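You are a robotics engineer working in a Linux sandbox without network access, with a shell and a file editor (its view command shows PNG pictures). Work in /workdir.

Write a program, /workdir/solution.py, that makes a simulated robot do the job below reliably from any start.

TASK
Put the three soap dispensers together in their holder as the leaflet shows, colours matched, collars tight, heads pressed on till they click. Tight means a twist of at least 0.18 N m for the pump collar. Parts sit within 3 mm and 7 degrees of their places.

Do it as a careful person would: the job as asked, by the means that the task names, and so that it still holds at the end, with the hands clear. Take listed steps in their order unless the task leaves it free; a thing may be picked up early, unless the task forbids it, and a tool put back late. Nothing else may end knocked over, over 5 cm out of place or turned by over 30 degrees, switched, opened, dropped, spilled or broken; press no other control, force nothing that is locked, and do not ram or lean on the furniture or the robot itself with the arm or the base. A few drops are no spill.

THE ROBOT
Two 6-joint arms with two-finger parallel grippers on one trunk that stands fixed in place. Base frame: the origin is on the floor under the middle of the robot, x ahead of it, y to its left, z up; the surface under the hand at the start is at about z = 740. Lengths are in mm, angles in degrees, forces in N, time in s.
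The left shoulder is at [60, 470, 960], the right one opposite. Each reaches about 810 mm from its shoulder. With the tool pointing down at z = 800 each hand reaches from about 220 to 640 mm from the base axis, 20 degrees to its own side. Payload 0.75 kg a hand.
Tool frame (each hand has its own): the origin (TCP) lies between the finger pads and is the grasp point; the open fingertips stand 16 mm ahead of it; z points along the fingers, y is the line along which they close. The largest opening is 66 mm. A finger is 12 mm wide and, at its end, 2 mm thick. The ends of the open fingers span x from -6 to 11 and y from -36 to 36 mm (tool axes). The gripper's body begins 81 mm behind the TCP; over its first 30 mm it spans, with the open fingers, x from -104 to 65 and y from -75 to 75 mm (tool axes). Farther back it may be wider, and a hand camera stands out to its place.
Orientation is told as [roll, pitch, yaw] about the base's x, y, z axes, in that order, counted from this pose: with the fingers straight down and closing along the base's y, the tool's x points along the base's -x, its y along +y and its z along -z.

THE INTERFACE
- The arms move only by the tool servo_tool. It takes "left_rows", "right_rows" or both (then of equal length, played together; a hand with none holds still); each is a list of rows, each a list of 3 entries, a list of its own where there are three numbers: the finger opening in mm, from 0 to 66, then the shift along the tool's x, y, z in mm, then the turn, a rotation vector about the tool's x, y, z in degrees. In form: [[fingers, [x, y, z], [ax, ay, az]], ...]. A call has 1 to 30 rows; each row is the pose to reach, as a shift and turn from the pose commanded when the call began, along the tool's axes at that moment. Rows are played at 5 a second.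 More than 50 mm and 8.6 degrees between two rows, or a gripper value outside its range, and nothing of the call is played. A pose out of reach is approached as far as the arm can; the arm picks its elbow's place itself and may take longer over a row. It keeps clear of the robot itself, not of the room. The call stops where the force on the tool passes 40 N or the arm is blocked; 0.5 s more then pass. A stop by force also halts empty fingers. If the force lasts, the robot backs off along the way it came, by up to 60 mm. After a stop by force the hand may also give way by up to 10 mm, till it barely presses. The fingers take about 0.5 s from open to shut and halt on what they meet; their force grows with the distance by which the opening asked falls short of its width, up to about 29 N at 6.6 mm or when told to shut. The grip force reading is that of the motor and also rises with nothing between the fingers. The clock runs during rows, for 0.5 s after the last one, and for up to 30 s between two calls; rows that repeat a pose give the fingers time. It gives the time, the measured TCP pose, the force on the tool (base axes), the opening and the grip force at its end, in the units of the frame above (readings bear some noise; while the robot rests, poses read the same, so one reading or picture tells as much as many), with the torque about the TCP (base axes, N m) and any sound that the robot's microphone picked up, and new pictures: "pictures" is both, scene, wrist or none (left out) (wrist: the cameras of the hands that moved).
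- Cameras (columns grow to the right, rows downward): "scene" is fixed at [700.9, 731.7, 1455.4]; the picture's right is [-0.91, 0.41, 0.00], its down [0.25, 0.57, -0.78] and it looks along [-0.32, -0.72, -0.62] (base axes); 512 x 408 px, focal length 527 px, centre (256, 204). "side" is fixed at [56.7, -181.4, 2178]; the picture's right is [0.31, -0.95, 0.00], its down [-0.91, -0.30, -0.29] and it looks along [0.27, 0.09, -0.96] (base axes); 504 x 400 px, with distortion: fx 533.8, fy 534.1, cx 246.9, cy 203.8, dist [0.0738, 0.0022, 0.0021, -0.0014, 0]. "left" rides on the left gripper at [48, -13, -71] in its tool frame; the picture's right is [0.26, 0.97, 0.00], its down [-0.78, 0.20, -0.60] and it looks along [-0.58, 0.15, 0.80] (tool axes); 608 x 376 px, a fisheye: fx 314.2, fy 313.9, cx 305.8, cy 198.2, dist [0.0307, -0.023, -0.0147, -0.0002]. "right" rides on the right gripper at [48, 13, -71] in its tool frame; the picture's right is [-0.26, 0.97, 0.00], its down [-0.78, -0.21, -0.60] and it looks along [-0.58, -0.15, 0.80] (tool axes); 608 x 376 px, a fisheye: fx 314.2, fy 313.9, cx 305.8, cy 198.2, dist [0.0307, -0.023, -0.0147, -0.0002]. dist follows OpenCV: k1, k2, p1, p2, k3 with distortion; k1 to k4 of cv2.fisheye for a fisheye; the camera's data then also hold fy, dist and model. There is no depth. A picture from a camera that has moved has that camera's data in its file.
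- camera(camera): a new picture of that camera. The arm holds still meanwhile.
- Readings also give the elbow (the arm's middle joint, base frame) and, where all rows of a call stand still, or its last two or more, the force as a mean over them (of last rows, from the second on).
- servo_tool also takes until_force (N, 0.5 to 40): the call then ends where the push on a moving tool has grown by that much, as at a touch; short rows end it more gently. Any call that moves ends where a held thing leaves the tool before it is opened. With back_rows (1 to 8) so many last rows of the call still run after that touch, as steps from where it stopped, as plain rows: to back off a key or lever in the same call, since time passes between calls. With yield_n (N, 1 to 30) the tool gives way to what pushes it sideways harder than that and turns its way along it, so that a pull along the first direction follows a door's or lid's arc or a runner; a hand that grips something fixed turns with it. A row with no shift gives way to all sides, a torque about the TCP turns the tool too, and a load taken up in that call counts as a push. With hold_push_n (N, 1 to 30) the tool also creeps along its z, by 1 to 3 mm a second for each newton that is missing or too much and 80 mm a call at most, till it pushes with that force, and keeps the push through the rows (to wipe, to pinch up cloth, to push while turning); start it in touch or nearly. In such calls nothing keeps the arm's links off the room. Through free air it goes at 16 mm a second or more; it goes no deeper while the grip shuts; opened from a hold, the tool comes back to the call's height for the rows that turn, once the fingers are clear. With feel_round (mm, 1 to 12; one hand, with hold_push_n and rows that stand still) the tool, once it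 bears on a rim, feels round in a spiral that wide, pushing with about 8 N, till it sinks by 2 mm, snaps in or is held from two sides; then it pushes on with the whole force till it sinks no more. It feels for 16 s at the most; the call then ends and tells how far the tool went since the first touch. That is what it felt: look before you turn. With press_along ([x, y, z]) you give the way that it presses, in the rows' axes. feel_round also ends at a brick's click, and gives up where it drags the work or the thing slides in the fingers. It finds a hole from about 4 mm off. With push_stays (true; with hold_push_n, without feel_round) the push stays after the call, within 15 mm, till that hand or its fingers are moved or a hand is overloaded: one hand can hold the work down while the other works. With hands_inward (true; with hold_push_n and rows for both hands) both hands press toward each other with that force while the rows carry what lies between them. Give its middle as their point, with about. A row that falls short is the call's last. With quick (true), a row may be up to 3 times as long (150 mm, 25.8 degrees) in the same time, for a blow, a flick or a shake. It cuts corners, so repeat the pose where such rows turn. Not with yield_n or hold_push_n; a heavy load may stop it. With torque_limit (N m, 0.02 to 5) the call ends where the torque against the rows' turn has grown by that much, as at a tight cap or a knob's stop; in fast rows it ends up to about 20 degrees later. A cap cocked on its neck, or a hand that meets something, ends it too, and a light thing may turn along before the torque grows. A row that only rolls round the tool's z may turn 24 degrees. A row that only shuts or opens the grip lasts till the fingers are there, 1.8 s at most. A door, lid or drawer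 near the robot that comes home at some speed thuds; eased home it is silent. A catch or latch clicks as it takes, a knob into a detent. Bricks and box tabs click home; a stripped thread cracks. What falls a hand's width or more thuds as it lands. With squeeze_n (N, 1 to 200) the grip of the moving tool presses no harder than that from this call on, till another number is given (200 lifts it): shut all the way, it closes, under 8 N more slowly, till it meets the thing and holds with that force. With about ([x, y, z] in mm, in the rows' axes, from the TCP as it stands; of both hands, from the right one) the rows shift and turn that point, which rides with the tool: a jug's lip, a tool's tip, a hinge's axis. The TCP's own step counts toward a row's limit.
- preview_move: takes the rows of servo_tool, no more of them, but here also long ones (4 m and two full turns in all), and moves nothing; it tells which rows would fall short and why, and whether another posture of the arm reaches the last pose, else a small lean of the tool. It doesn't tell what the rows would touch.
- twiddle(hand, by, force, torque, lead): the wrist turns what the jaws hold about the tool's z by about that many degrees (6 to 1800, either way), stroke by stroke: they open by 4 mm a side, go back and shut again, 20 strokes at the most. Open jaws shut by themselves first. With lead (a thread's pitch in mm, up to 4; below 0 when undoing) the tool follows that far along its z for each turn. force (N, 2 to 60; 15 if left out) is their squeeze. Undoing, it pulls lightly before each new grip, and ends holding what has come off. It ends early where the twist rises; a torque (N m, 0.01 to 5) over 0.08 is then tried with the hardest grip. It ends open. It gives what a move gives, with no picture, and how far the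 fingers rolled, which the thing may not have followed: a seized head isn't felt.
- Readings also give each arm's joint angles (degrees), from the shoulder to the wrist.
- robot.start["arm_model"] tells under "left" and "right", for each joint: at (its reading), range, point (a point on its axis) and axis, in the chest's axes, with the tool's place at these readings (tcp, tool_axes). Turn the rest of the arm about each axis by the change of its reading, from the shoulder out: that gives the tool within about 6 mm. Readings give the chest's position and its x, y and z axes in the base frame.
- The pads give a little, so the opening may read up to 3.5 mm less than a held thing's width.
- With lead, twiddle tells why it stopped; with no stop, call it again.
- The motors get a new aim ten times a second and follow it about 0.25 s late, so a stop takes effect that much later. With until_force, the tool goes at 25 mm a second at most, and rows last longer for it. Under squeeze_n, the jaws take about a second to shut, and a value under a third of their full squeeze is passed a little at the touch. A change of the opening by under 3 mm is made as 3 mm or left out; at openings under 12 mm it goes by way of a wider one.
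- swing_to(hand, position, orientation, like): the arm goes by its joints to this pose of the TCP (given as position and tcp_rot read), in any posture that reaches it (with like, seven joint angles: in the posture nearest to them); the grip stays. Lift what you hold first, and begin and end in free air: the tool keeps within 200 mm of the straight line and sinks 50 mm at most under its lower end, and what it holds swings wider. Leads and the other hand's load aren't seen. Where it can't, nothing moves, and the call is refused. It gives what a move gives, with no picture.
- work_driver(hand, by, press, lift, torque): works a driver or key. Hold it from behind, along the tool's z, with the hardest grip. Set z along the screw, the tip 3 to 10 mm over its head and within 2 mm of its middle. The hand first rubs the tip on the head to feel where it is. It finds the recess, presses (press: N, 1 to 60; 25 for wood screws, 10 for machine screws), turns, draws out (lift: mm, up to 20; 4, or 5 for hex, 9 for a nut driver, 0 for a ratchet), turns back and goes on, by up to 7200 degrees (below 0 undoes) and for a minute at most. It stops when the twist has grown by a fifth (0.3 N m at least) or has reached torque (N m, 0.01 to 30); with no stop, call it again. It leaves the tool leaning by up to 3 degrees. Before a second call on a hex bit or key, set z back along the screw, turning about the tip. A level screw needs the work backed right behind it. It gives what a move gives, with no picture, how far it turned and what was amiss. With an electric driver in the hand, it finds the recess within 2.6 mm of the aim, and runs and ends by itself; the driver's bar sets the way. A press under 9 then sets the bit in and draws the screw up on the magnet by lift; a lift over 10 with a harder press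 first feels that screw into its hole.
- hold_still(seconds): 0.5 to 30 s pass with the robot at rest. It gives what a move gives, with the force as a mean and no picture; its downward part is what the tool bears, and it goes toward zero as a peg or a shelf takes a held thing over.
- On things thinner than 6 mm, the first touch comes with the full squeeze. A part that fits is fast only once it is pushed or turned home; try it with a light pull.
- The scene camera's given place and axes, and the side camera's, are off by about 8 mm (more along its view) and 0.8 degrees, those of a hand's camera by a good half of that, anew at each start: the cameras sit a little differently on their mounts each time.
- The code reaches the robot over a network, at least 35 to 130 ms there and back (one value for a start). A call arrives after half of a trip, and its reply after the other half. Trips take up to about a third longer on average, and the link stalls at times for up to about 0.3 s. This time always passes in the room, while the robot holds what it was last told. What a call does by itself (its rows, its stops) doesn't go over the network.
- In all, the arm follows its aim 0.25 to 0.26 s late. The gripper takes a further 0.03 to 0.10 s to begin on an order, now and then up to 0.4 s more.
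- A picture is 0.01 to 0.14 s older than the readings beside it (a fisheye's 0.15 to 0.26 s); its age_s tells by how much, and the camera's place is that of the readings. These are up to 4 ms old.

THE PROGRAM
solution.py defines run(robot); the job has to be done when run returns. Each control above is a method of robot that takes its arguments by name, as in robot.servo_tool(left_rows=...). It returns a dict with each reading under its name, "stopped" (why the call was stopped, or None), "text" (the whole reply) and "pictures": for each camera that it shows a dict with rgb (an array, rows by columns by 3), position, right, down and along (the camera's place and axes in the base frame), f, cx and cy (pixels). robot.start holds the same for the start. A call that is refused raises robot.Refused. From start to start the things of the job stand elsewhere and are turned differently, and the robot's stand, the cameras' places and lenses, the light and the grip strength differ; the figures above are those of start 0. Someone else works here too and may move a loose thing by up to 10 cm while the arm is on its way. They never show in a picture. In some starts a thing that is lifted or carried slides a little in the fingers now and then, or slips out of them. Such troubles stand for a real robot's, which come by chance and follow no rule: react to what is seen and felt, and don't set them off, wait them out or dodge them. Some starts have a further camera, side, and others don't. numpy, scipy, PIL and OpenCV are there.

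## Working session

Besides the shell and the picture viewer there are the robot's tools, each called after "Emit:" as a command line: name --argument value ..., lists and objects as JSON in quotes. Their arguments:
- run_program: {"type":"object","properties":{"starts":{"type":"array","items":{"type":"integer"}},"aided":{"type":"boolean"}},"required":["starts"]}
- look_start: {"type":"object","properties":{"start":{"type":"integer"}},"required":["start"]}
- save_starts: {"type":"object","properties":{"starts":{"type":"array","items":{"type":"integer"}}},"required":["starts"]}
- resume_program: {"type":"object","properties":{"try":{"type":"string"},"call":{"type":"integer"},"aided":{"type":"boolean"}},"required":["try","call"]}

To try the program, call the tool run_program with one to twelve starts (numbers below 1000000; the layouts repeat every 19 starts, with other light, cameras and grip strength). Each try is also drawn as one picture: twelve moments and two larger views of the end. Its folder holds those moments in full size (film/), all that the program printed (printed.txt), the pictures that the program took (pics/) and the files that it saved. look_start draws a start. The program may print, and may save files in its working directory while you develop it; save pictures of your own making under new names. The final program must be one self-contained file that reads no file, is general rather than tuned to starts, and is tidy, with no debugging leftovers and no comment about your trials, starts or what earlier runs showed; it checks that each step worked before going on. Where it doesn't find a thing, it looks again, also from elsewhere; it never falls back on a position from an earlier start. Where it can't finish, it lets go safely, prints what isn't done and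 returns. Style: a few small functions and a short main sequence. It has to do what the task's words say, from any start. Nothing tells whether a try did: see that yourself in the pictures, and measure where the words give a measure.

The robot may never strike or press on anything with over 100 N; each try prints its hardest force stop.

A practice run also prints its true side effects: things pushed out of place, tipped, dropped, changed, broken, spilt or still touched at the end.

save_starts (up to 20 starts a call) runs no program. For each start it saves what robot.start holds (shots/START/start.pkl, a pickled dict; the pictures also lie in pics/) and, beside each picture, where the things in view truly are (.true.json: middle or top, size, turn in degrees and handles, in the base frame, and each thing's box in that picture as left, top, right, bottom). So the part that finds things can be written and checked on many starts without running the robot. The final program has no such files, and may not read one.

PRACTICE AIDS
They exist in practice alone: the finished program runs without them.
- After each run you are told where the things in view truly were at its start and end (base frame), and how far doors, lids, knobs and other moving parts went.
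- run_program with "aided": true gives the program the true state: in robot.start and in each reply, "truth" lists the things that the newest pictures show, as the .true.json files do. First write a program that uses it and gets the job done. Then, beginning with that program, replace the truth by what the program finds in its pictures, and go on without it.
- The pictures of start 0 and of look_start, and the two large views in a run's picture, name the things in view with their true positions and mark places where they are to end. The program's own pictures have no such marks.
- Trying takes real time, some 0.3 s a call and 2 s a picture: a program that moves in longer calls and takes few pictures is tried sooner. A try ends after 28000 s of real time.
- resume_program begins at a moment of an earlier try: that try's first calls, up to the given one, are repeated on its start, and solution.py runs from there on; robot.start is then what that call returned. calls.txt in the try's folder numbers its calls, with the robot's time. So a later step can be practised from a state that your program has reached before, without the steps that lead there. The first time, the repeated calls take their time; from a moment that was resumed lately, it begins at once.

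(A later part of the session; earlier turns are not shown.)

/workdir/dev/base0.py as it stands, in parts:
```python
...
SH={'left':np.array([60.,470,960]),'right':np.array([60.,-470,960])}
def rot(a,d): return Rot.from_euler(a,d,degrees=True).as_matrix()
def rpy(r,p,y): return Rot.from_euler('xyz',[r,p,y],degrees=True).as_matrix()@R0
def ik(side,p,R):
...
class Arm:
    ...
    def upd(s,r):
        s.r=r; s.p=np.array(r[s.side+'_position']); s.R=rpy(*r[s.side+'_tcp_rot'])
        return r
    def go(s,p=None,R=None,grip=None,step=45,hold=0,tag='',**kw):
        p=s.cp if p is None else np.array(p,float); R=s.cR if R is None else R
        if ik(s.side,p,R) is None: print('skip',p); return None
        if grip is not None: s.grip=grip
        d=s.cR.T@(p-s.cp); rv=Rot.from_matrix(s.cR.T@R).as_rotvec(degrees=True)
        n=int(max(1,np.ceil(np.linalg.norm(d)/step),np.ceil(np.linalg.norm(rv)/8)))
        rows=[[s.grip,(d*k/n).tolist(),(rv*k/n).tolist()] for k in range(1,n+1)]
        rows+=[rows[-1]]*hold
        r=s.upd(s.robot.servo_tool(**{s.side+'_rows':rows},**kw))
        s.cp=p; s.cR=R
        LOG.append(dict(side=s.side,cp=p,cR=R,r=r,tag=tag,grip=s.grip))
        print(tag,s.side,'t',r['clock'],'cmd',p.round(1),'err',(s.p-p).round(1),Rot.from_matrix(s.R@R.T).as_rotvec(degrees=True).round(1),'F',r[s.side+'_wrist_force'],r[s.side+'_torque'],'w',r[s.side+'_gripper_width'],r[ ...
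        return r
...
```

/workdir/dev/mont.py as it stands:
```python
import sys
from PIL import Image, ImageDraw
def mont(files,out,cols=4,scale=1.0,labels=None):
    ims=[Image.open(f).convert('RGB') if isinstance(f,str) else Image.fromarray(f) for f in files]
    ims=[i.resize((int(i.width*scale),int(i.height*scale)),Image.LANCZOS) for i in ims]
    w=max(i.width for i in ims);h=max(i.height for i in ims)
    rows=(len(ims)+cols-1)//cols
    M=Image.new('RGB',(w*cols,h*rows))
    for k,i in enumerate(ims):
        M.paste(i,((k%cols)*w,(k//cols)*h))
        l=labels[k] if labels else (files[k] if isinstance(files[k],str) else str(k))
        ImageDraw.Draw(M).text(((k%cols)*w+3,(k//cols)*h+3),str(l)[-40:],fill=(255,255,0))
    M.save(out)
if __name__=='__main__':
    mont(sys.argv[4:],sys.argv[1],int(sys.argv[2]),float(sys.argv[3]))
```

```bash
cd /workdir && cat > dev/an1.py <<'E'
import sys; sys.path.insert(0,'dev')
from base0 import *
import matplotlib
E
python3 dev/an1.py; cat > dev/an1.py <<'E'
import sys; sys.path.insert(0,'dev')
from base0 import *
np.set_printoptions(linewidth=200,suppress=True,precision=2)
LINK=np.array([[0,0,0],[60,0,300],[0,0,300],[0,0,0],[0,0,0],[0,0,199.8]])
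def fk(side,q):
    p=SH[side].copy();R=np.eye(3);ax=[];pt=[]
    for a,qq,l in zip('zyyzyz',q,LINK):
        ax.append(R[:,'xyz'.index(a)]);pt.append(p.copy());R=R@rot(a,qq);p=p+R@l
    ax=np.array(ax);J=np.c_[np.cross(ax,p-np.array(pt)),ax].T
    return p,R,J
if __name__=='__main__':
  for s in (0,2,9):
    L=pickle.load(open(f'runs/003_start{s}/log.pkl','rb'))
    for side in ('left','right'):
        E=[];T=[];D=[];Q=[];tags=[];prev=None
        for l in L:
            if l['side']!=side: continue
            r=l['r'];q=ik(side,np.array(r[side+'_position']),rpy(*r[side+'_tcp_rot']));qc=ik(side,l['cp'],l['cR'])
            p,R,J=fk(side,q);tau=J.T@np.r_[np.array(r[side+'_wrist_force'])/1000,r[side+'_torque']]
            E.append(q-qc);T.append(tau);D.append(qc-(prev if prev is not None else qc));prev=qc;tags.append(l['tag'])
            Q.append(q-np.array(r[side+'_joint angles'])[[0,1,3,4,5,6]]*([1]*6 if side=='right' else [-1,1,1,-1,1,-1]))
        E,T,D,Q=map(np.array,(E,T,D,Q));m=np.array(tags)=='cal'
        print(s,side,'q-read',Q.mean(0),Q.std(0))
        for j in range(6):
            c=np.polyfit(E[:,j],T[:,j],1);pos=m&(D[:,j]>1.5);neg=m&(D[:,j]<-1.5)
            print('  j',j+1,'K Nm/deg %.3f off %.2f res %.2f'%(c[0],c[1],np.std(T[:,j]-np.polyval(c,E[:,j]))),'err+ %.2f±%.2f err- %.2f±%.2f'%(E[pos,j].mean(),E[pos,j].std(),E[neg,j].mean(),E[neg,j].std()),'tau+ %.2f tau- %.2f'%(T[pos,j].mean(),T[neg,j].mean()))
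        if s==0 and side=='right':
            f=np.where(np.array(tags)=='fric')[0]
            for i in f[:20].tolist()+f[36:54].tolist(): print(D[i],E[i],T[i])
E
python3 dev/an1.py
```

```text
0 left q-read [ 0.   -0.1   0.13 -0.   -0.04 -0.04] [0.03 0.04 0.06 0.06 0.06 0.05]
  j 1 K Nm/deg 0.288 off 0.06 res 0.48 err+ -0.03±0.23 err- 0.01±0.16 tau+ 0.19 tau- 0.01
  j 2 K Nm/deg 0.010 off 0.40 res 0.60 err+ -0.25±0.42 err- 0.72±0.27 tau+ 0.69 tau- 0.18
  j 3 K Nm/deg 0.707 off 0.90 res 1.58 err+ -0.17±0.55 err- 0.41±0.82 tau+ -1.25 tau- 2.41
  j 4 K Nm/deg 0.078 off 0.01 res 0.18 err+ 0.17±0.25 err- 0.12±0.25 tau+ 0.02 tau- 0.10
  j 5 K Nm/deg -0.135 off 0.69 res 1.17 err+ -0.06±0.35 err- 0.28±0.42 tau+ 1.58 tau- 0.02
  j 6 K Nm/deg 0.018 off -0.01 res 0.05 err+ -0.23±0.36 err- 0.12±0.12 tau+ -0.04 tau- 0.03
0 right q-read [ 0.02 -0.09  0.13 -0.01 -0.05  0.07] [0.04 0.04 0.06 0.04 0.06 0.04]
  j 1 K Nm/deg 0.275 off -0.02 res 0.28 err+ -0.01±0.25 err- 0.11±0.27 tau+ -0.11 tau- 0.19
  j 2 K Nm/deg -0.062 off 0.37 res 0.66 err+ -0.38±0.33 err- 0.59±0.68 tau+ 0.65 tau- 0.31
  j 3 K Nm/deg 2.729 off 0.19 res 1.02 err+ -0.40±0.48 err- 0.52±0.62 tau+ -1.19 tau- 2.00
  j 4 K Nm/deg 0.014 off 0.03 res 0.13 err+ -0.23±0.42 err- -0.05±0.15 tau+ 0.14 tau- 0.03
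  j 5 K Nm/deg -2.846 off 0.54 res 0.99 err+ 0.07±0.33 err- 0.34±0.32 tau+ 1.31 tau- -0.74
  j 6 K Nm/deg 0.080 off 0.00 res 0.05 err+ -0.09±0.22 err- 0.37±0.40 tau+ -0.06 tau- 0.05
[ 46.03  50.58 -48.46   0.    -2.12  16.03] [-0.17 -0.29  0.31 -0.12  0.24  0.26] [-0.59  0.87  2.   -0.15  1.22  0.07]
[-0.14  0.19 -0.33  0.    0.13 -0.14] [-0.02 -0.39  0.38 -0.16  0.18  0.31] [0.13 0.59 2.32 0.13 1.54 0.05]
[-0.14  0.19 -0.33 -0.    0.13 -0.14] [ 0.07 -0.4   0.58 -0.12  0.08  0.2 ] [-0.28  0.59  2.22 -0.07  1.47  0.05]
[-0.13  0.2  -0.33  0.    0.14 -0.13] [ 0.24 -0.44  0.71 -0.16 -0.1   0.28] [-0.03  0.75  2.13  0.1   1.31  0.11]
[-0.13  0.2  -0.33  0.    0.14 -0.13] [ 0.23 -0.39  0.57 -0.16 -0.03  0.26] [0.17 0.6  2.12 0.14 1.37 0.06]
[-0.13  0.2  -0.34 -0.    0.14 -0.13] [ 0.3  -0.4   0.67 -0.16 -0.1   0.34] [-0.01  0.46  2.23  0.07  1.51  0.07]
[-0.13  0.2  -0.34  0.    0.14 -0.13] [ 0.28 -0.53  0.7  -0.16 -0.01  0.32] [0.37 0.37 2.17 0.2  1.56 0.06]
[ 0.13 -0.2   0.34 -0.   -0.14  0.13] [ 0.15 -0.19  0.15 -0.16  0.21  0.18] [0.27 0.77 2.34 0.14 1.48 0.05]
[ 0.13 -0.2   0.34  0.   -0.14  0.13] [ 0.01 -0.02 -0.14 -0.1   0.19  0.03] [ 0.18 -0.43 -0.47  0.12 -0.14  0.02]
[ 0.13 -0.2   0.33  0.   -0.14  0.13] [-0.13  0.22 -0.48 -0.1   0.3  -0.11] [ 0.64 -1.12 -1.54  0.22 -0.67 -0.03]
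[ 0.13 -0.2   0.33 -0.   -0.14  0.13] [-0.29  0.45 -0.75 -0.06  0.42 -0.28] [ 0.18 -0.63 -1.44  0.06 -0.84 -0.03]
[ 0.14 -0.19  0.33  0.   -0.13  0.14] [-0.14  0.57 -0.51 -0.09  0.29 -0.22] [-0.12 -0.12 -1.22 -0.08 -0.91 -0.07]
[ 0.14 -0.19  0.33 -0.   -0.13  0.14] [-0.21  0.78 -0.67 -0.14  0.37 -0.17] [-0.19 -0.78 -2.06 -0.12 -1.27 -0.09]
[ 0.14 -0.19  0.32 -0.   -0.13  0.14] [-0.33  0.97 -0.61 -0.07  0.31 -0.32] [-0.21 -0.53 -2.18 -0.1  -1.46 -0.08]
[ 0.14 -0.19  0.32  0.   -0.13  0.14] [-0.23  1.18 -0.53 -0.06  0.33 -0.22] [-0.04 -0.21 -2.19 -0.   -1.63 -0.03]
[ 0.14 -0.19  0.32 -0.   -0.13  0.14] [-0.28  1.35 -0.71 -0.15  0.38 -0.25] [-0.56 -0.15 -2.35 -0.22 -1.78 -0.04]
[-0.14  0.19 -0.32  0.    0.13 -0.14] [-0.13  1.09 -0.36 -0.15  0.29 -0.1 ] [-0.3   0.18 -1.14 -0.12 -0.98 -0.02]
[-0.14  0.19 -0.32 -0.    0.13 -0.14] [-0.01  0.92 -0.08 -0.11  0.26  0.01] [-0.02  1.68  1.27  0.01  0.19 -0.02]
[-0.14  0.19 -0.32  0.    0.13 -0.14] [ 0.12  0.73  0.02 -0.05  0.24  0.13] [-0.22  0.81  1.35 -0.02  0.67  0.05]
[ 0.11  0.24 -0.4  -0.    0.16  0.11] [ 0.02  0.45  0.27 -0.09  0.17  0.04] [-0.22  1.27  1.81 -0.08  0.77 -0.04]
[ 0.11  0.24 -0.4   0.    0.16  0.11] [-0.15  0.73  0.27 -0.08  0.2  -0.14] [ 0.12  1.04  1.23  0.08  0.45 -0.03]
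[ 0.   -0.08 -0.17  0.    0.24  0.  ] [-0.12  0.81  0.36 -0.14  0.16 -0.09] [ 0.07  0.81  0.94  0.03  0.32 -0.04]
[ 0.   -0.07 -0.17  0.    0.24 -0.  ] [-0.13  0.84  0.47 -0.14  0.03 -0.11] [-0.01  1.68  1.33 -0.    0.23 -0.02]
[ 0.   -0.07 -0.17 -0.    0.24  0.  ] [-0.13  0.89  0.45 -0.11  0.08 -0.11] [-0.29  1.42  1.06 -0.05  0.11 -0.01]
[ 0.   -0.07 -0.17  0.    0.25  0.  ] [-0.18  0.99  0.45 -0.07  0.08 -0.17] [-0.47  1.1   0.75 -0.14  0.05  0.01]
[ 0.   -0.07 -0.18 -0.    0.25  0.  ] [-0.14  1.07  0.23 -0.07  0.22 -0.13] [ 0.34  1.48  0.67  0.14 -0.21 -0.06]
[ 0.   -0.07 -0.18  0.    0.25  0.  ] [-0.12  1.09  0.45 -0.13  0.12 -0.1 ] [ 0.19  1.2   0.6   0.08 -0.17 -0.03]
[ 0.    0.07  0.18 -0.   -0.25 -0.  ] [-0.12  1.07  0.17 -0.13  0.41 -0.1 ] [-0.01  1.06 -0.16  0.   -0.59 -0.01]
[ 0.    0.07  0.18  0.   -0.25  0.  ] [-0.11  0.99  0.04 -0.14  0.31 -0.09] [ 0.43  0.35 -1.06  0.21 -1.01  0.01]
[ 0.    0.07  0.17 -0.   -0.25  0.  ] [-0.14  0.88 -0.1  -0.15  0.24 -0.1 ] [ 0.15  0.01 -1.29  0.04 -0.99 -0.06]
[ 0.    0.07  0.17  0.   -0.24  0.  ] [-0.16  0.84 -0.25 -0.09  0.3  -0.14] [-0.41 -0.31 -2.12 -0.17 -1.51 -0.01]
[ 0.    0.07  0.17  0.   -0.24  0.  ] [-0.16  0.78 -0.28 -0.07  0.16 -0.15] [-0.26 -0.29 -1.74 -0.06 -1.21  0.02]
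[ 0.    0.08  0.17  0.   -0.24 -0.  ] [-0.14  0.68 -0.33 -0.14  0.14 -0.11] [ 0.17 -0.48 -1.84  0.06 -1.22 -0.02]
[ 0.    0.08  0.17  0.   -0.24  0.  ] [-0.15  0.62 -0.4  -0.14  0.26 -0.11] [-0.25 -0.7  -2.13 -0.11 -1.31 -0.06]
[ 0.    0.08  0.16 -0.   -0.24 -0.  ] [-0.14  0.58 -0.53 -0.14  0.43 -0.11] [ 0.05  0.25 -1.45  0.02 -1.21 -0.05]
[ 0.    0.08  0.16  0.   -0.24  0.  ] [-0.14  0.5  -0.42 -0.05  0.36 -0.13] [-0.3  -0.27 -1.47 -0.16 -1.   -0.07]
[ 0.   -0.08 -0.16 -0.    0.24 -0.  ] [-0.11  0.59 -0.27 -0.14  0.16 -0.08] [-0.08  0.26 -1.27 -0.04 -1.19 -0.02]
[ 0.   -0.08 -0.16  0.    0.24  0.  ] [-0.13  0.58  0.05 -0.17  0.07 -0.09] [-0.26  0.42 -0.21 -0.1  -0.39 -0.03]
2 left q-read [-0.   -0.09  0.11 -0.   -0.04 -0.03] [0.03 0.04 0.06 0.06 0.07 0.05]
  j 1 K Nm/deg 0.184 off -0.17 res 0.48 err+ -0.06±0.13 err- 0.02±0.16 tau+ -0.25 tau- -0.29
  j 2 K Nm/deg -0.683 off 0.76 res 0.42 err+ -0.19±0.11 err- 0.85±0.41 tau+ 0.99 tau- 0.14
  j 3 K Nm/deg 3.878 off 0.10 res 1.15 err+ -0.34±0.27 err- 0.52±0.24 tau+ -1.48 tau- 2.72
  j 4 K Nm/deg 0.031 off -0.03 res 0.17 err+ 0.29±0.23 err- 0.43±0.20 tau+ 0.01 tau- -0.06
  j 5 K Nm/deg 0.632 off 0.55 res 1.51 err+ 0.12±0.17 err- 0.13±0.26 tau+ 1.93 tau- -0.74
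  j 6 K Nm/deg 0.059 off -0.01 res 0.05 err+ -0.28±0.16 err- 0.13±0.21 tau+ -0.04 tau- 0.04
2 right q-read [-0.   -0.1   0.13 -0.02 -0.06  0.04] [0.03 0.05 0.06 0.04 0.06 0.05]
  j 1 K Nm/deg 0.298 off 0.01 res 0.28 err+ -0.03±0.14 err- 0.01±0.15 tau+ -0.01 tau- -0.14
  j 2 K Nm/deg -0.292 off 0.32 res 0.60 err+ -0.39±0.18 err- 0.47±0.44 tau+ 0.68 tau- 0.24
  j 3 K Nm/deg 3.129 off -0.33 res 0.84 err+ -0.14±0.29 err- 0.47±0.29 tau+ -0.93 tau- 2.05
  j 4 K Nm/deg 0.068 off 0.01 res 0.14 err+ 0.06±0.35 err- 0.04±0.24 tau+ -0.10 tau- 0.01
  j 5 K Nm/deg -3.019 off -0.18 res 0.96 err+ -0.15±0.16 err- 0.12±0.25 tau+ 1.10 tau- -0.48
  j 6 K Nm/deg 0.057 off 0.01 res 0.04 err+ -0.04±0.20 err- 0.15±0.27 tau+ -0.03 tau- 0.03
9 left q-read [ 0.01 -0.11  0.13 -0.01 -0.05 -0.04] [0.04 0.04 0.07 0.05 0.08 0.07]
  j 1 K Nm/deg 0.331 off -0.05 res 0.41 err+ -0.16±0.16 err- 0.13±0.18 tau+ -0.06 tau- -0.21
  j 2 K Nm/deg -0.632 off 0.58 res 0.48 err+ -0.36±0.32 err- 0.94±0.23 tau+ 1.03 tau- 0.00
  j 3 K Nm/deg 2.102 off -0.12 res 1.46 err+ -0.31±0.31 err- 0.70±0.74 tau+ -1.94 tau- 2.78
  j 4 K Nm/deg -0.031 off -0.03 res 0.15 err+ 0.20±0.28 err- 0.28±0.22 tau+ 0.05 tau- -0.11
  j 5 K Nm/deg -0.712 off 0.37 res 1.47 err+ -0.16±0.46 err- 0.10±0.27 tau+ 1.35 tau- -0.98
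  j 6 K Nm/deg 0.039 off -0.01 res 0.04 err+ -0.31±0.25 err- 0.00±0.35 tau+ -0.04 tau- 0.03
9 right q-read [-0.   -0.12  0.12 -0.03 -0.06  0.07] [0.04 0.05 0.06 0.04 0.06 0.04]
  j 1 K Nm/deg 0.350 off 0.03 res 0.30 err+ -0.22±0.26 err- 0.02±0.29 tau+ -0.28 tau- 0.08
  j 2 K Nm/deg -0.251 off 0.29 res 0.55 err+ -0.41±0.33 err- 0.43±0.46 tau+ 0.64 tau- 0.00
  j 3 K Nm/deg 1.294 off -0.13 res 1.54 err+ 0.05±0.75 err- 0.35±0.76 tau+ -1.05 tau- 2.21
  j 4 K Nm/deg -0.031 off 0.04 res 0.14 err+ 0.10±0.39 err- 0.00±0.18 tau+ 0.00 tau- 0.10
  j 5 K Nm/deg 0.579 off 0.01 res 1.13 err+ -0.10±0.49 err- 0.08±0.45 tau+ 0.94 tau- -0.16
  j 6 K Nm/deg 0.061 off 0.03 res 0.05 err+ -0.29±0.24 err- 0.14±0.42 tau+ -0.03 tau- 0.06Traceback (most recent call last):
  File "/workdir/dev/an1.py", line 3, in <module>
    import matplotlib
ModuleNotFoundError: No module named 'matplotlib'
```

```bash
cd /workdir && python3 - <<'E'
import sys; sys.path.insert(0,'dev')
import pickle
from mont import mont
L=pickle.load(open('runs/003_start2/log.pkl','rb'))
P=[(i,l) for i,l in enumerate(L) if l['r']['pictures']]
sel=[P[k] for k in (0,8,16,21,22,24,26,28,34,40,46,49)]
mont([l['r']['pictures'][l['side']]['rgb'] for i,l in sel],'v/a.png',3,1.0,[f"{i} {l['side']}" for i,l in sel])
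E
```

```text
(no output)
```

View /workdir/v/a.png

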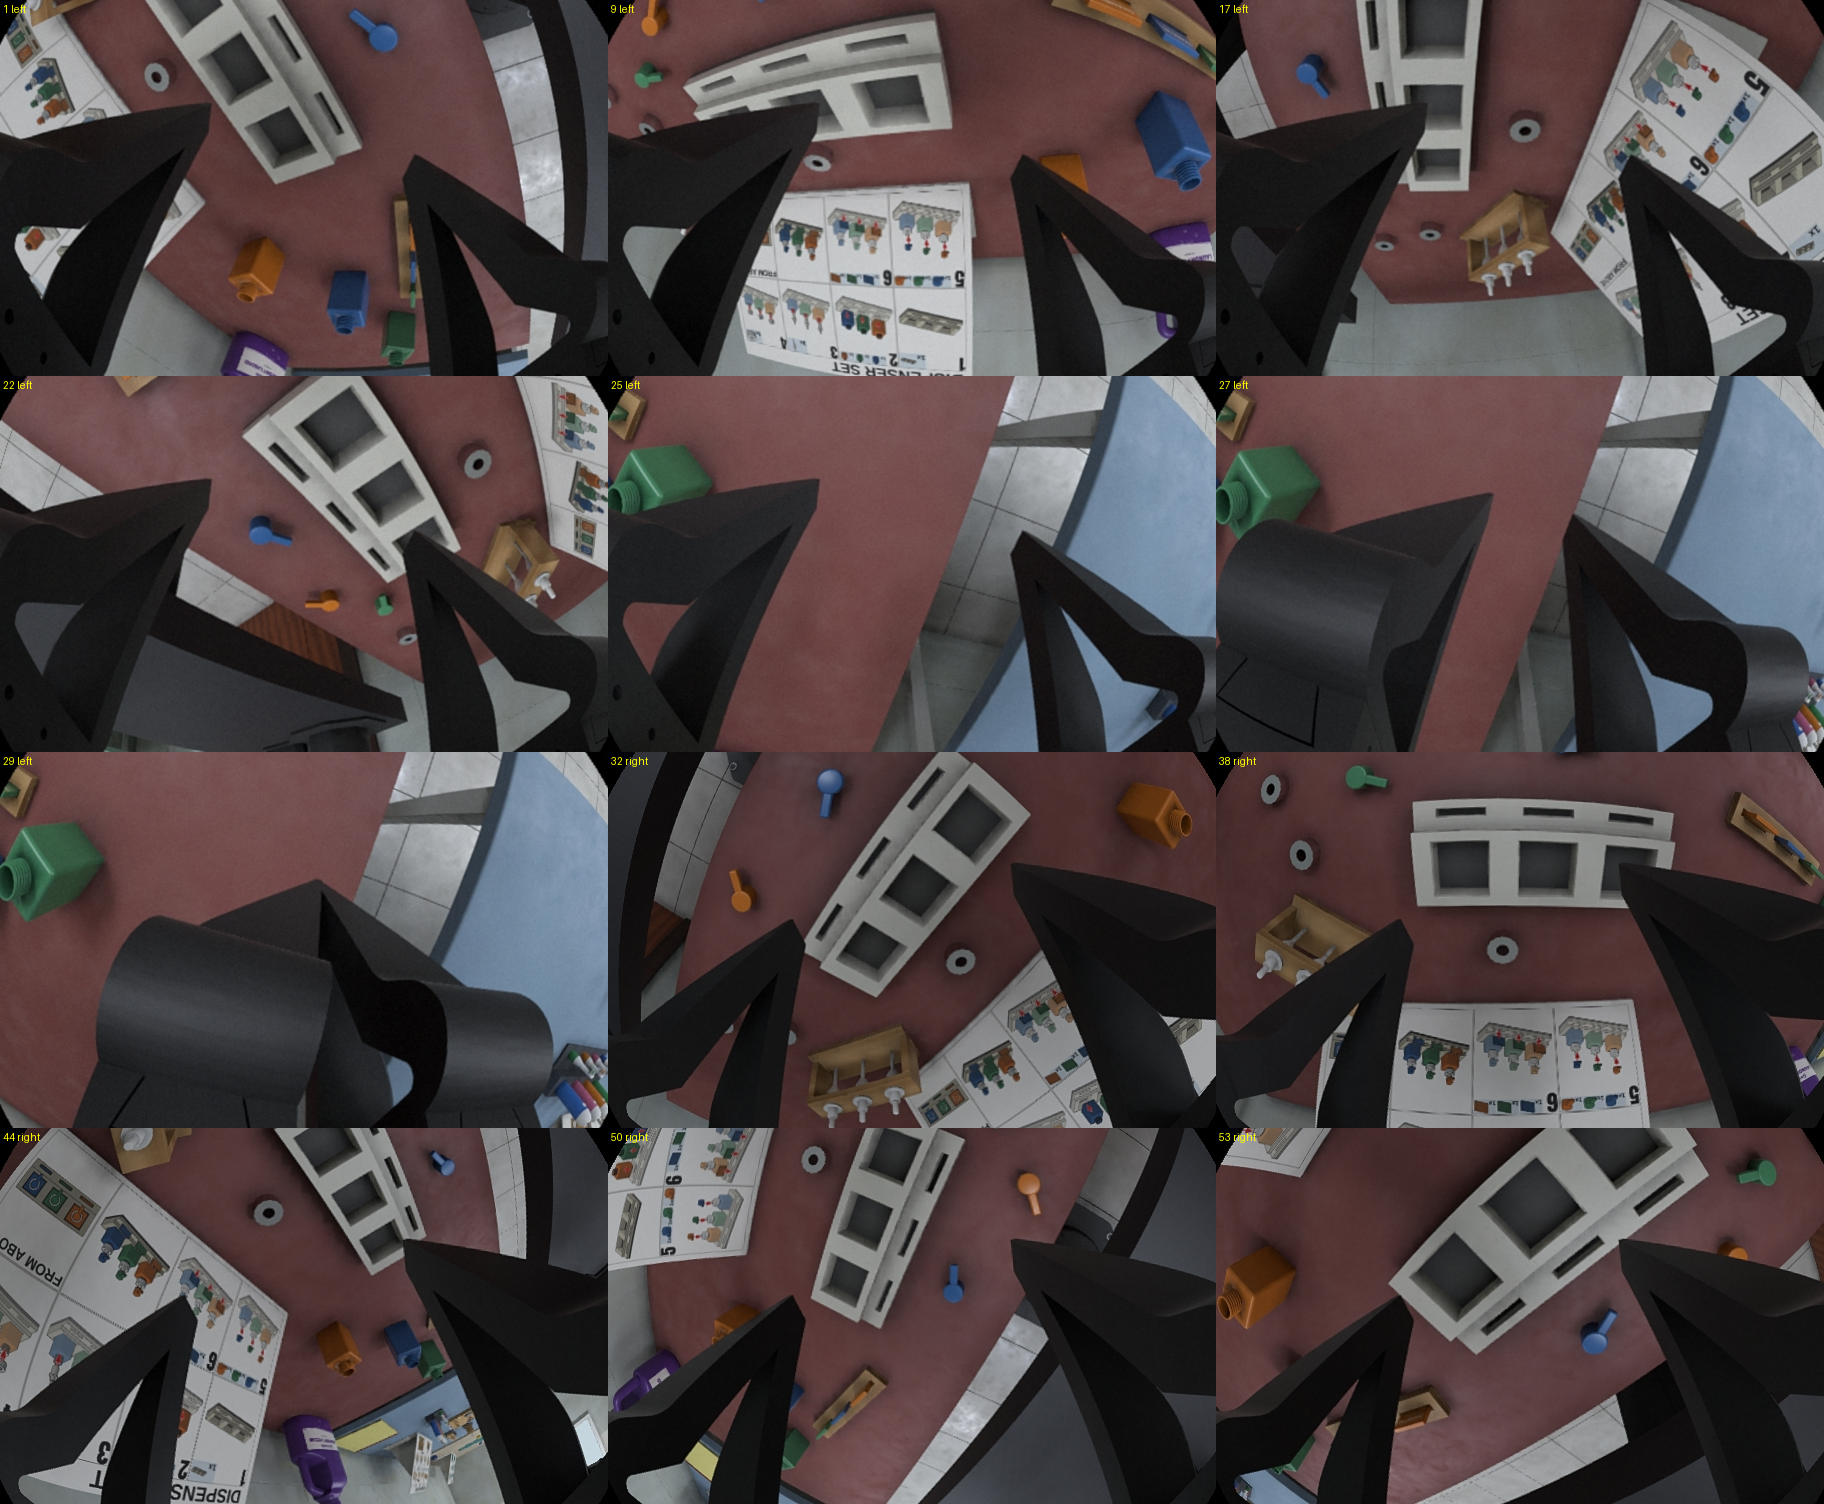

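```bash
cd /workdir && cat > dev/vis0.py <<'E'
import numpy as np, cv2, pickle
from scipy.spatial.transform import Rotation as Rot
from scipy.spatial import ConvexHull
np.set_printoptions(linewidth=200,suppress=True,precision=2)
def pose(p=(0,0,0),turn=(0,0,0)):
    T=np.eye(4);T[:3,:3]=Rot.from_rotvec(turn,degrees=True).as_matrix();T[:3,3]=p;return T
def twist(T): return np.r_[T[:3,3],Rot.from_matrix(T[:3,:3]).as_rotvec(degrees=True)]
inv=np.linalg.inv
def carry(T,p): return np.asarray(p)@T[:3,:3].T+T[:3,3]
def unit(v): return v/np.linalg.norm(v,axis=-1,keepdims=True)
def tool(r,side):
    T=np.eye(4);T[:3,:3]=Rot.from_euler('xyz',r[side+'_tcp_rot'],degrees=True).as_matrix()@np.diag([-1.,1,-1]);T[:3,3]=r[side+'_position'];return T
class View:
    def __init__(s,pic):
        s.pic=pic;s.rgb=pic['rgb'].astype(np.float32);T=np.eye(4)
        T[:3,:3]=Rot.from_matrix(np.c_[pic['right'],pic['down'],pic['along']]).as_matrix();T[:3,3]=pic['position'];s.T=T;s.T0=T.copy()
        s.f=np.array([pic['f'],pic.get('fy',pic['f'])]);s.c=np.array([pic['cx'],pic['cy']])-.5;s.k=np.array(pic['dist'][:4])
    def pixels(s,p):
        r=np.hypot(p[...,0],p[...,1])+1e-9;a=np.arctan2(r,p[...,2]);b=np.minimum(a,1.2)**2
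        return p[...,:2]*(a*(1+b*np.polyval(s.k[::-1],b))/r)[...,None]*s.f+s.c
    def rays(s,uv):
        m=(np.asarray(uv,float)-s.c)/s.f;r=np.linalg.norm(m,axis=-1)+1e-9;g=np.linspace(0,1.25,200)
        a=np.interp(r,g*(1+g*g*np.polyval(s.k[::-1],g*g)),g)
        return np.concatenate([m*(np.sin(a)/r)[...,None],np.cos(a)[...,None]],-1)
    def sample(s,img,p):
        uv=s.pixels(p).astype(np.float32);return cv2.remap(img,uv,None,cv2.INTER_LINEAR,borderMode=cv2.BORDER_REPLICATE)
    def inside(s,p,m=3):
        uv=s.pixels(p);h,w=s.rgb.shape[:2];return (uv[:,0]>m)&(uv[:,1]>m)&(uv[:,0]<w-m)&(uv[:,1]<h-m)&(unit(p)[:,2]>.52)
def box(x0,x1,y0,y1,z0,z1): return np.array([[x,y,z] for x in (x0,x1) for y in (y0,y1) for z in (z0,z1)],float)
def hidden(p,solid,slack=.3):
    eq=ConvexHull(solid).equations;d=p@eq[:,:3].T;t=-(eq[:,3]+slack)/np.where(abs(d)<1e-9,1e-9,d)
    return np.where(d<0,t,0).max(1).clip(0)<np.where(d>0,t,1).min(1).clip(None,1)
def draw(v,pts,scale=2,col=(0,255,0),img=None):
    im=cv2.resize(v.pic['rgb'],None,fx=scale,fy=scale,interpolation=cv2.INTER_CUBIC) if img is None else img
    for u in (v.pixels(pts)+.5)*scale-.5:
        x,y=np.round(u).astype(int)
        if 0<=y<im.shape[0] and 0<=x<im.shape[1]: im[y,x]=col
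    return im
E
cat > dev/an2.py <<'E'
import sys; sys.path.insert(0,'dev')
from vis0 import *
from mont import mont
from scipy.optimize import least_squares
names='ystep zstep pitch pw py0 py1 sw sy0 sy1 ztop yb'.split()
D0=np.array([-24,20,80,27,-14,40,23,-42,-34,34,50.])
def edges(D):
    ys,zs,pi,pw,p0,p1,sw,s0,s1,zt,yb=D;out=[]
    def rect(x0,x1,y0,y1,z,sg,skip=()):
        c=np.array([[x0,y0,z],[x1,y0,z],[x1,y1,z],[x0,y1,z]]);nn=[[0,-1,0],[1,0,0],[0,1,0],[-1,0,0]]
        for k in range(4):
            if k in skip: continue
            a,b=c[k],c[(k+1)%4];L=np.linalg.norm(b-a);n=40 if L>150 else 10 if L>35 else 4 if L>15 else 1
            for t in (np.arange(n)+1)/(n+1): out.append(np.r_[a+t*(b-a),(b-a)/L,sg*np.array(nn[k])])
    rect(-125,125,ys,yb,zt,1);rect(-125,125,-50,ys,zs,1,(2,))
    for x in (-pi,0,pi): rect(x-pw,x+pw,p0,p1,zt,-1);rect(x-sw,x+sw,s0,s1,zs,-1)
    rect(-125,125,-50,yb,0,1)
    return np.array(out),[box(-125,125,ys,yb,0,zt),box(-125,125,-50,yb,0,zs)]
def setup(v,M,D):
    E,sol=edges(D);p=carry(M,E[:,:3]);n=unit(np.cross(p,E[:,3:6]@M[:3,:3].T))
    o=E[:,6:].copy();o[E[:,2]==0]=[0,0,-1]
    n*=np.sign((n*(o@M[:3,:3].T)).sum(1))[:,None]
    ok=v.inside(p)
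    for s in sol: ok&=~hidden(p,carry(M,s))
    return E,p,n,ok
def match(v,M,D,rng):
    E,p,n,ok=setup(v,M,D);s=np.arange(-rng-1,rng+1.01,.5)
    rays=unit(p)[:,None]+n[:,None]*s[None,:,None]/314
    pr=v.sample(v.g,rays);g=pr[:,:-2]-pr[:,2:];s=s[1:-1]
    ok&=v.sample(v.fing,rays).max(1)<.5 if rng<6 else v.sample(v.fing,p[None])[0]<.5
    k=(g*np.exp(-.5*(s/rng)**2))[:,1:-1].argmax(1)+1;i=np.arange(len(g));a,b,c=g[i,k-1],g[i,k],g[i,k+1]
    off=s[k]+.25*np.clip((a-c)/(a-2*b+c-1e-6),-2,2);ok&=b>4
    return ok,n,off
def fit(v,M,D,rngs):
    for rng in rngs:
        ok,n,off=match(v,M,D,rng);P=edges(D)[0][ok,:3];n=n[ok];off=off[ok]
        r=least_squares(lambda x:np.r_[(unit(carry(M@pose(x[:3],x[3:]),P))*n).sum(1)*314-off,x*.1],np.zeros(6),loss='cauchy',f_scale=rng/5)
        M=M@pose(r.x[:3],r.x[3:])
    return M,ok.sum(),np.median(abs(r.fun[:-6]))
def coarse(v,M,D):
    E,p,n,ok=setup(v,M,D);p=p[ok];n=n[ok];best=[]
    g=cv2.GaussianBlur(v.g,(0,0),2);G=np.array([[a,b,0] for a in np.arange(-9,9.1,.6) for b in np.arange(-9,9.1,.6)])
    for rz in (-6,-3,0,3,6):
        R=(Rot.from_rotvec(G,degrees=True)*Rot.from_rotvec(unit(p.mean(0))*rz,degrees=True)).as_matrix()
        a=np.einsum('kij,nj->kni',R,unit(p)-n*2/314);b=np.einsum('kij,nj->kni',R,unit(p)+n*2/314)
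        sc=(np.clip(v.sample(g,a)-v.sample(g,b),-25,25)*(v.sample(v.fing,b)<.5)).sum(1);best.append((sc.max(),R[sc.argmax()]))
    T=np.eye(4);T[:3,:3]=max(best,key=lambda b:b[0])[1];return T@M
if __name__=='__main__':
    V=[]
    for s in (0,2,9):
        L=pickle.load(open(f'runs/003_start{s}/log.pkl','rb'))
        for side in ('left','right'):
            ls=[l for l in L if l['tag']=='cal' and l['side']==side]
            mx=np.percentile([l['r']['pictures'][side]['rgb'].max(2) for l in ls],70,axis=0)
            fing=cv2.dilate((mx<62).astype(np.float32),np.ones((5,5)))
            for l in ls:
                v=View(l['r']['pictures'][side]);v.fing=fing;v.g=cv2.GaussianBlur(v.rgb[...,1],(0,0),.7);v.l=l;v.s=s;v.side=side
                h=[t for t in L[1]['r']['truth'] if 'holder' in t['name']][0];v.H=pose([*h['centre'][:2],740],[0,0,h['yaw']])
                v.M=coarse(v,inv(v.T)@v.H,D0);v.M,v.n,v.e=fit(v,v.M,D0,(10,8,5,5));V.append(v)
    D=D0.copy()
    for it,rng in enumerate((5,4,3,3,2,2)):
        A=np.eye(len(D))*1e-3;b=np.zeros(len(D))
        for v in V:
            v.M,v.n,v.e=fit(v,v.M,D,(rng,))
            ok,n,off=match(v,v.M,D,rng)
            f=lambda x,P:(unit(carry(v.M@pose(x[:3],x[3:]),P[ok,:3]))*n[ok]).sum(1)*314-off[ok]
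            if v is V[0]: P0=edges(D)[0];Pd=[edges(D+.01*e)[0] for e in np.eye(len(D))]
            r=f(np.zeros(6),P0);w=1/np.sqrt(1+(r/(rng/3))**2)
            Jp=np.array([(f(.01*e,P0)-r)/.01 for e in np.eye(6)]).T*w[:,None];Jd=np.array([(f(np.zeros(6),P)-r)/.01 for P in Pd]).T*w[:,None]
            Jd-=Jp@np.linalg.lstsq(Jp,Jd,rcond=None)[0];A+=Jd.T@Jd;b+=Jd.T@(r*w)
        D-=np.linalg.solve(A,b);print(dict(zip(names,D.round(2).tolist())),np.median([v.e for v in V]))
    for v in V:
        v.M,v.n,v.e=fit(v,v.M,D,(6,4,3,2,2));v.T=v.H@inv(v.M)
    print(np.array([v.e for v in V]))
    pickle.dump([dict(s=v.s,side=v.side,T=v.T,T0=v.T0,H=v.H,e=v.e,n=v.n,l={k:(x if k!='r' else {a:b for a,b in x.items() if a!='pictures'}) for k,x in v.l.items()}) for v in V],open('dev/cal.pkl','wb'))
    ims=[]
    for v in V[3::34]:
        E,p,n,ok=setup(v,v.M,D);ims.append(draw(v,p[ok],1.6))
    mont(ims,'v/a.png',2)
E
time python3 dev/an2.py
```

```text
{'ystep': -22.19, 'zstep': 11.41, 'pitch': 79.93, 'pw': 26.69, 'py0': -12.99, 'py1': 40.19, 'sw': 23.07, 'sy0': -42.1, 'sy1': -34.3, 'ztop': 23.78, 'yb': 50.08} 0.323614675398556
{'ystep': -22.1, 'zstep': 10.99, 'pitch': 79.94, 'pw': 26.54, 'py0': -12.97, 'py1': 39.77, 'sw': 23.06, 'sy0': -42.1, 'sy1': -34.38, 'ztop': 23.51, 'yb': 49.91} 0.3266759537324768
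{'ystep': -21.98, 'zstep': 11.49, 'pitch': 79.94, 'pw': 26.62, 'py0': -12.87, 'py1': 40.03, 'sw': 23.07, 'sy0': -42.13, 'sy1': -34.37, 'ztop': 23.54, 'yb': 50.0} 0.19481598322335308
{'ystep': -21.94, 'zstep': 11.65, 'pitch': 79.94, 'pw': 26.68, 'py0': -12.85, 'py1': 40.21, 'sw': 23.08, 'sy0': -42.14, 'sy1': -34.36, 'ztop': 23.56, 'yb': 50.08} 0.16567078486682157
{'ystep': -21.93, 'zstep': 11.7, 'pitch': 79.94, 'pw': 26.7, 'py0': -12.84, 'py1': 40.32, 'sw': 23.09, 'sy0': -42.13, 'sy1': -34.32, 'ztop': 23.57, 'yb': 50.13} 0.1419326837273184
{'ystep': -21.93, 'zstep': 11.69, 'pitch': 79.93, 'pw': 26.71, 'py0': -12.85, 'py1': 40.35, 'sw': 23.09, 'sy0': -42.13, 'sy1': -34.31, 'ztop': 23.57, 'yb': 50.14} 0.13287173961870735
[0.09 0.17 0.09 0.1  0.09 0.09 0.14 0.13 0.18 0.1  0.32 0.13 0.14 0.18 0.2  0.11 0.15 0.22 0.13 0.14 0.12 0.13 0.21 0.14 0.17 0.11 0.09 0.12 0.33 0.12 0.17 0.2  0.12 0.16 0.17 0.13 0.17 0.19 0.13
 0.22 0.18 0.1  0.18 0.11 0.11 0.36 0.09 0.16 0.1  0.08 0.1  0.15 0.11 0.08 0.1  0.19 0.12 0.1  0.1  0.22 0.19 0.18 0.13 0.14 0.15 0.12 0.21 0.09 0.21 0.09 0.15 0.21 0.21 0.13 0.09 0.18 0.11 0.09
 0.11 0.17 0.2  0.22 0.19 0.16 0.21 0.14 0.22 0.17 0.12 0.24 0.09 0.14 0.11 0.09 0.08 0.12 0.08 0.1  0.11 0.15 0.1  0.09 0.1  0.22 0.14 0.15 0.11 0.17 0.12 0.12 0.09 0.11 0.08 0.08 0.1  0.1  0.13
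 0.14 0.19 0.11 0.11 0.14 0.09 0.14 0.12 0.1  0.25 0.16 0.13 0.12 0.16 0.15]
real	1m25.781s
user	1m22.427s
sys	0m5.354s
```

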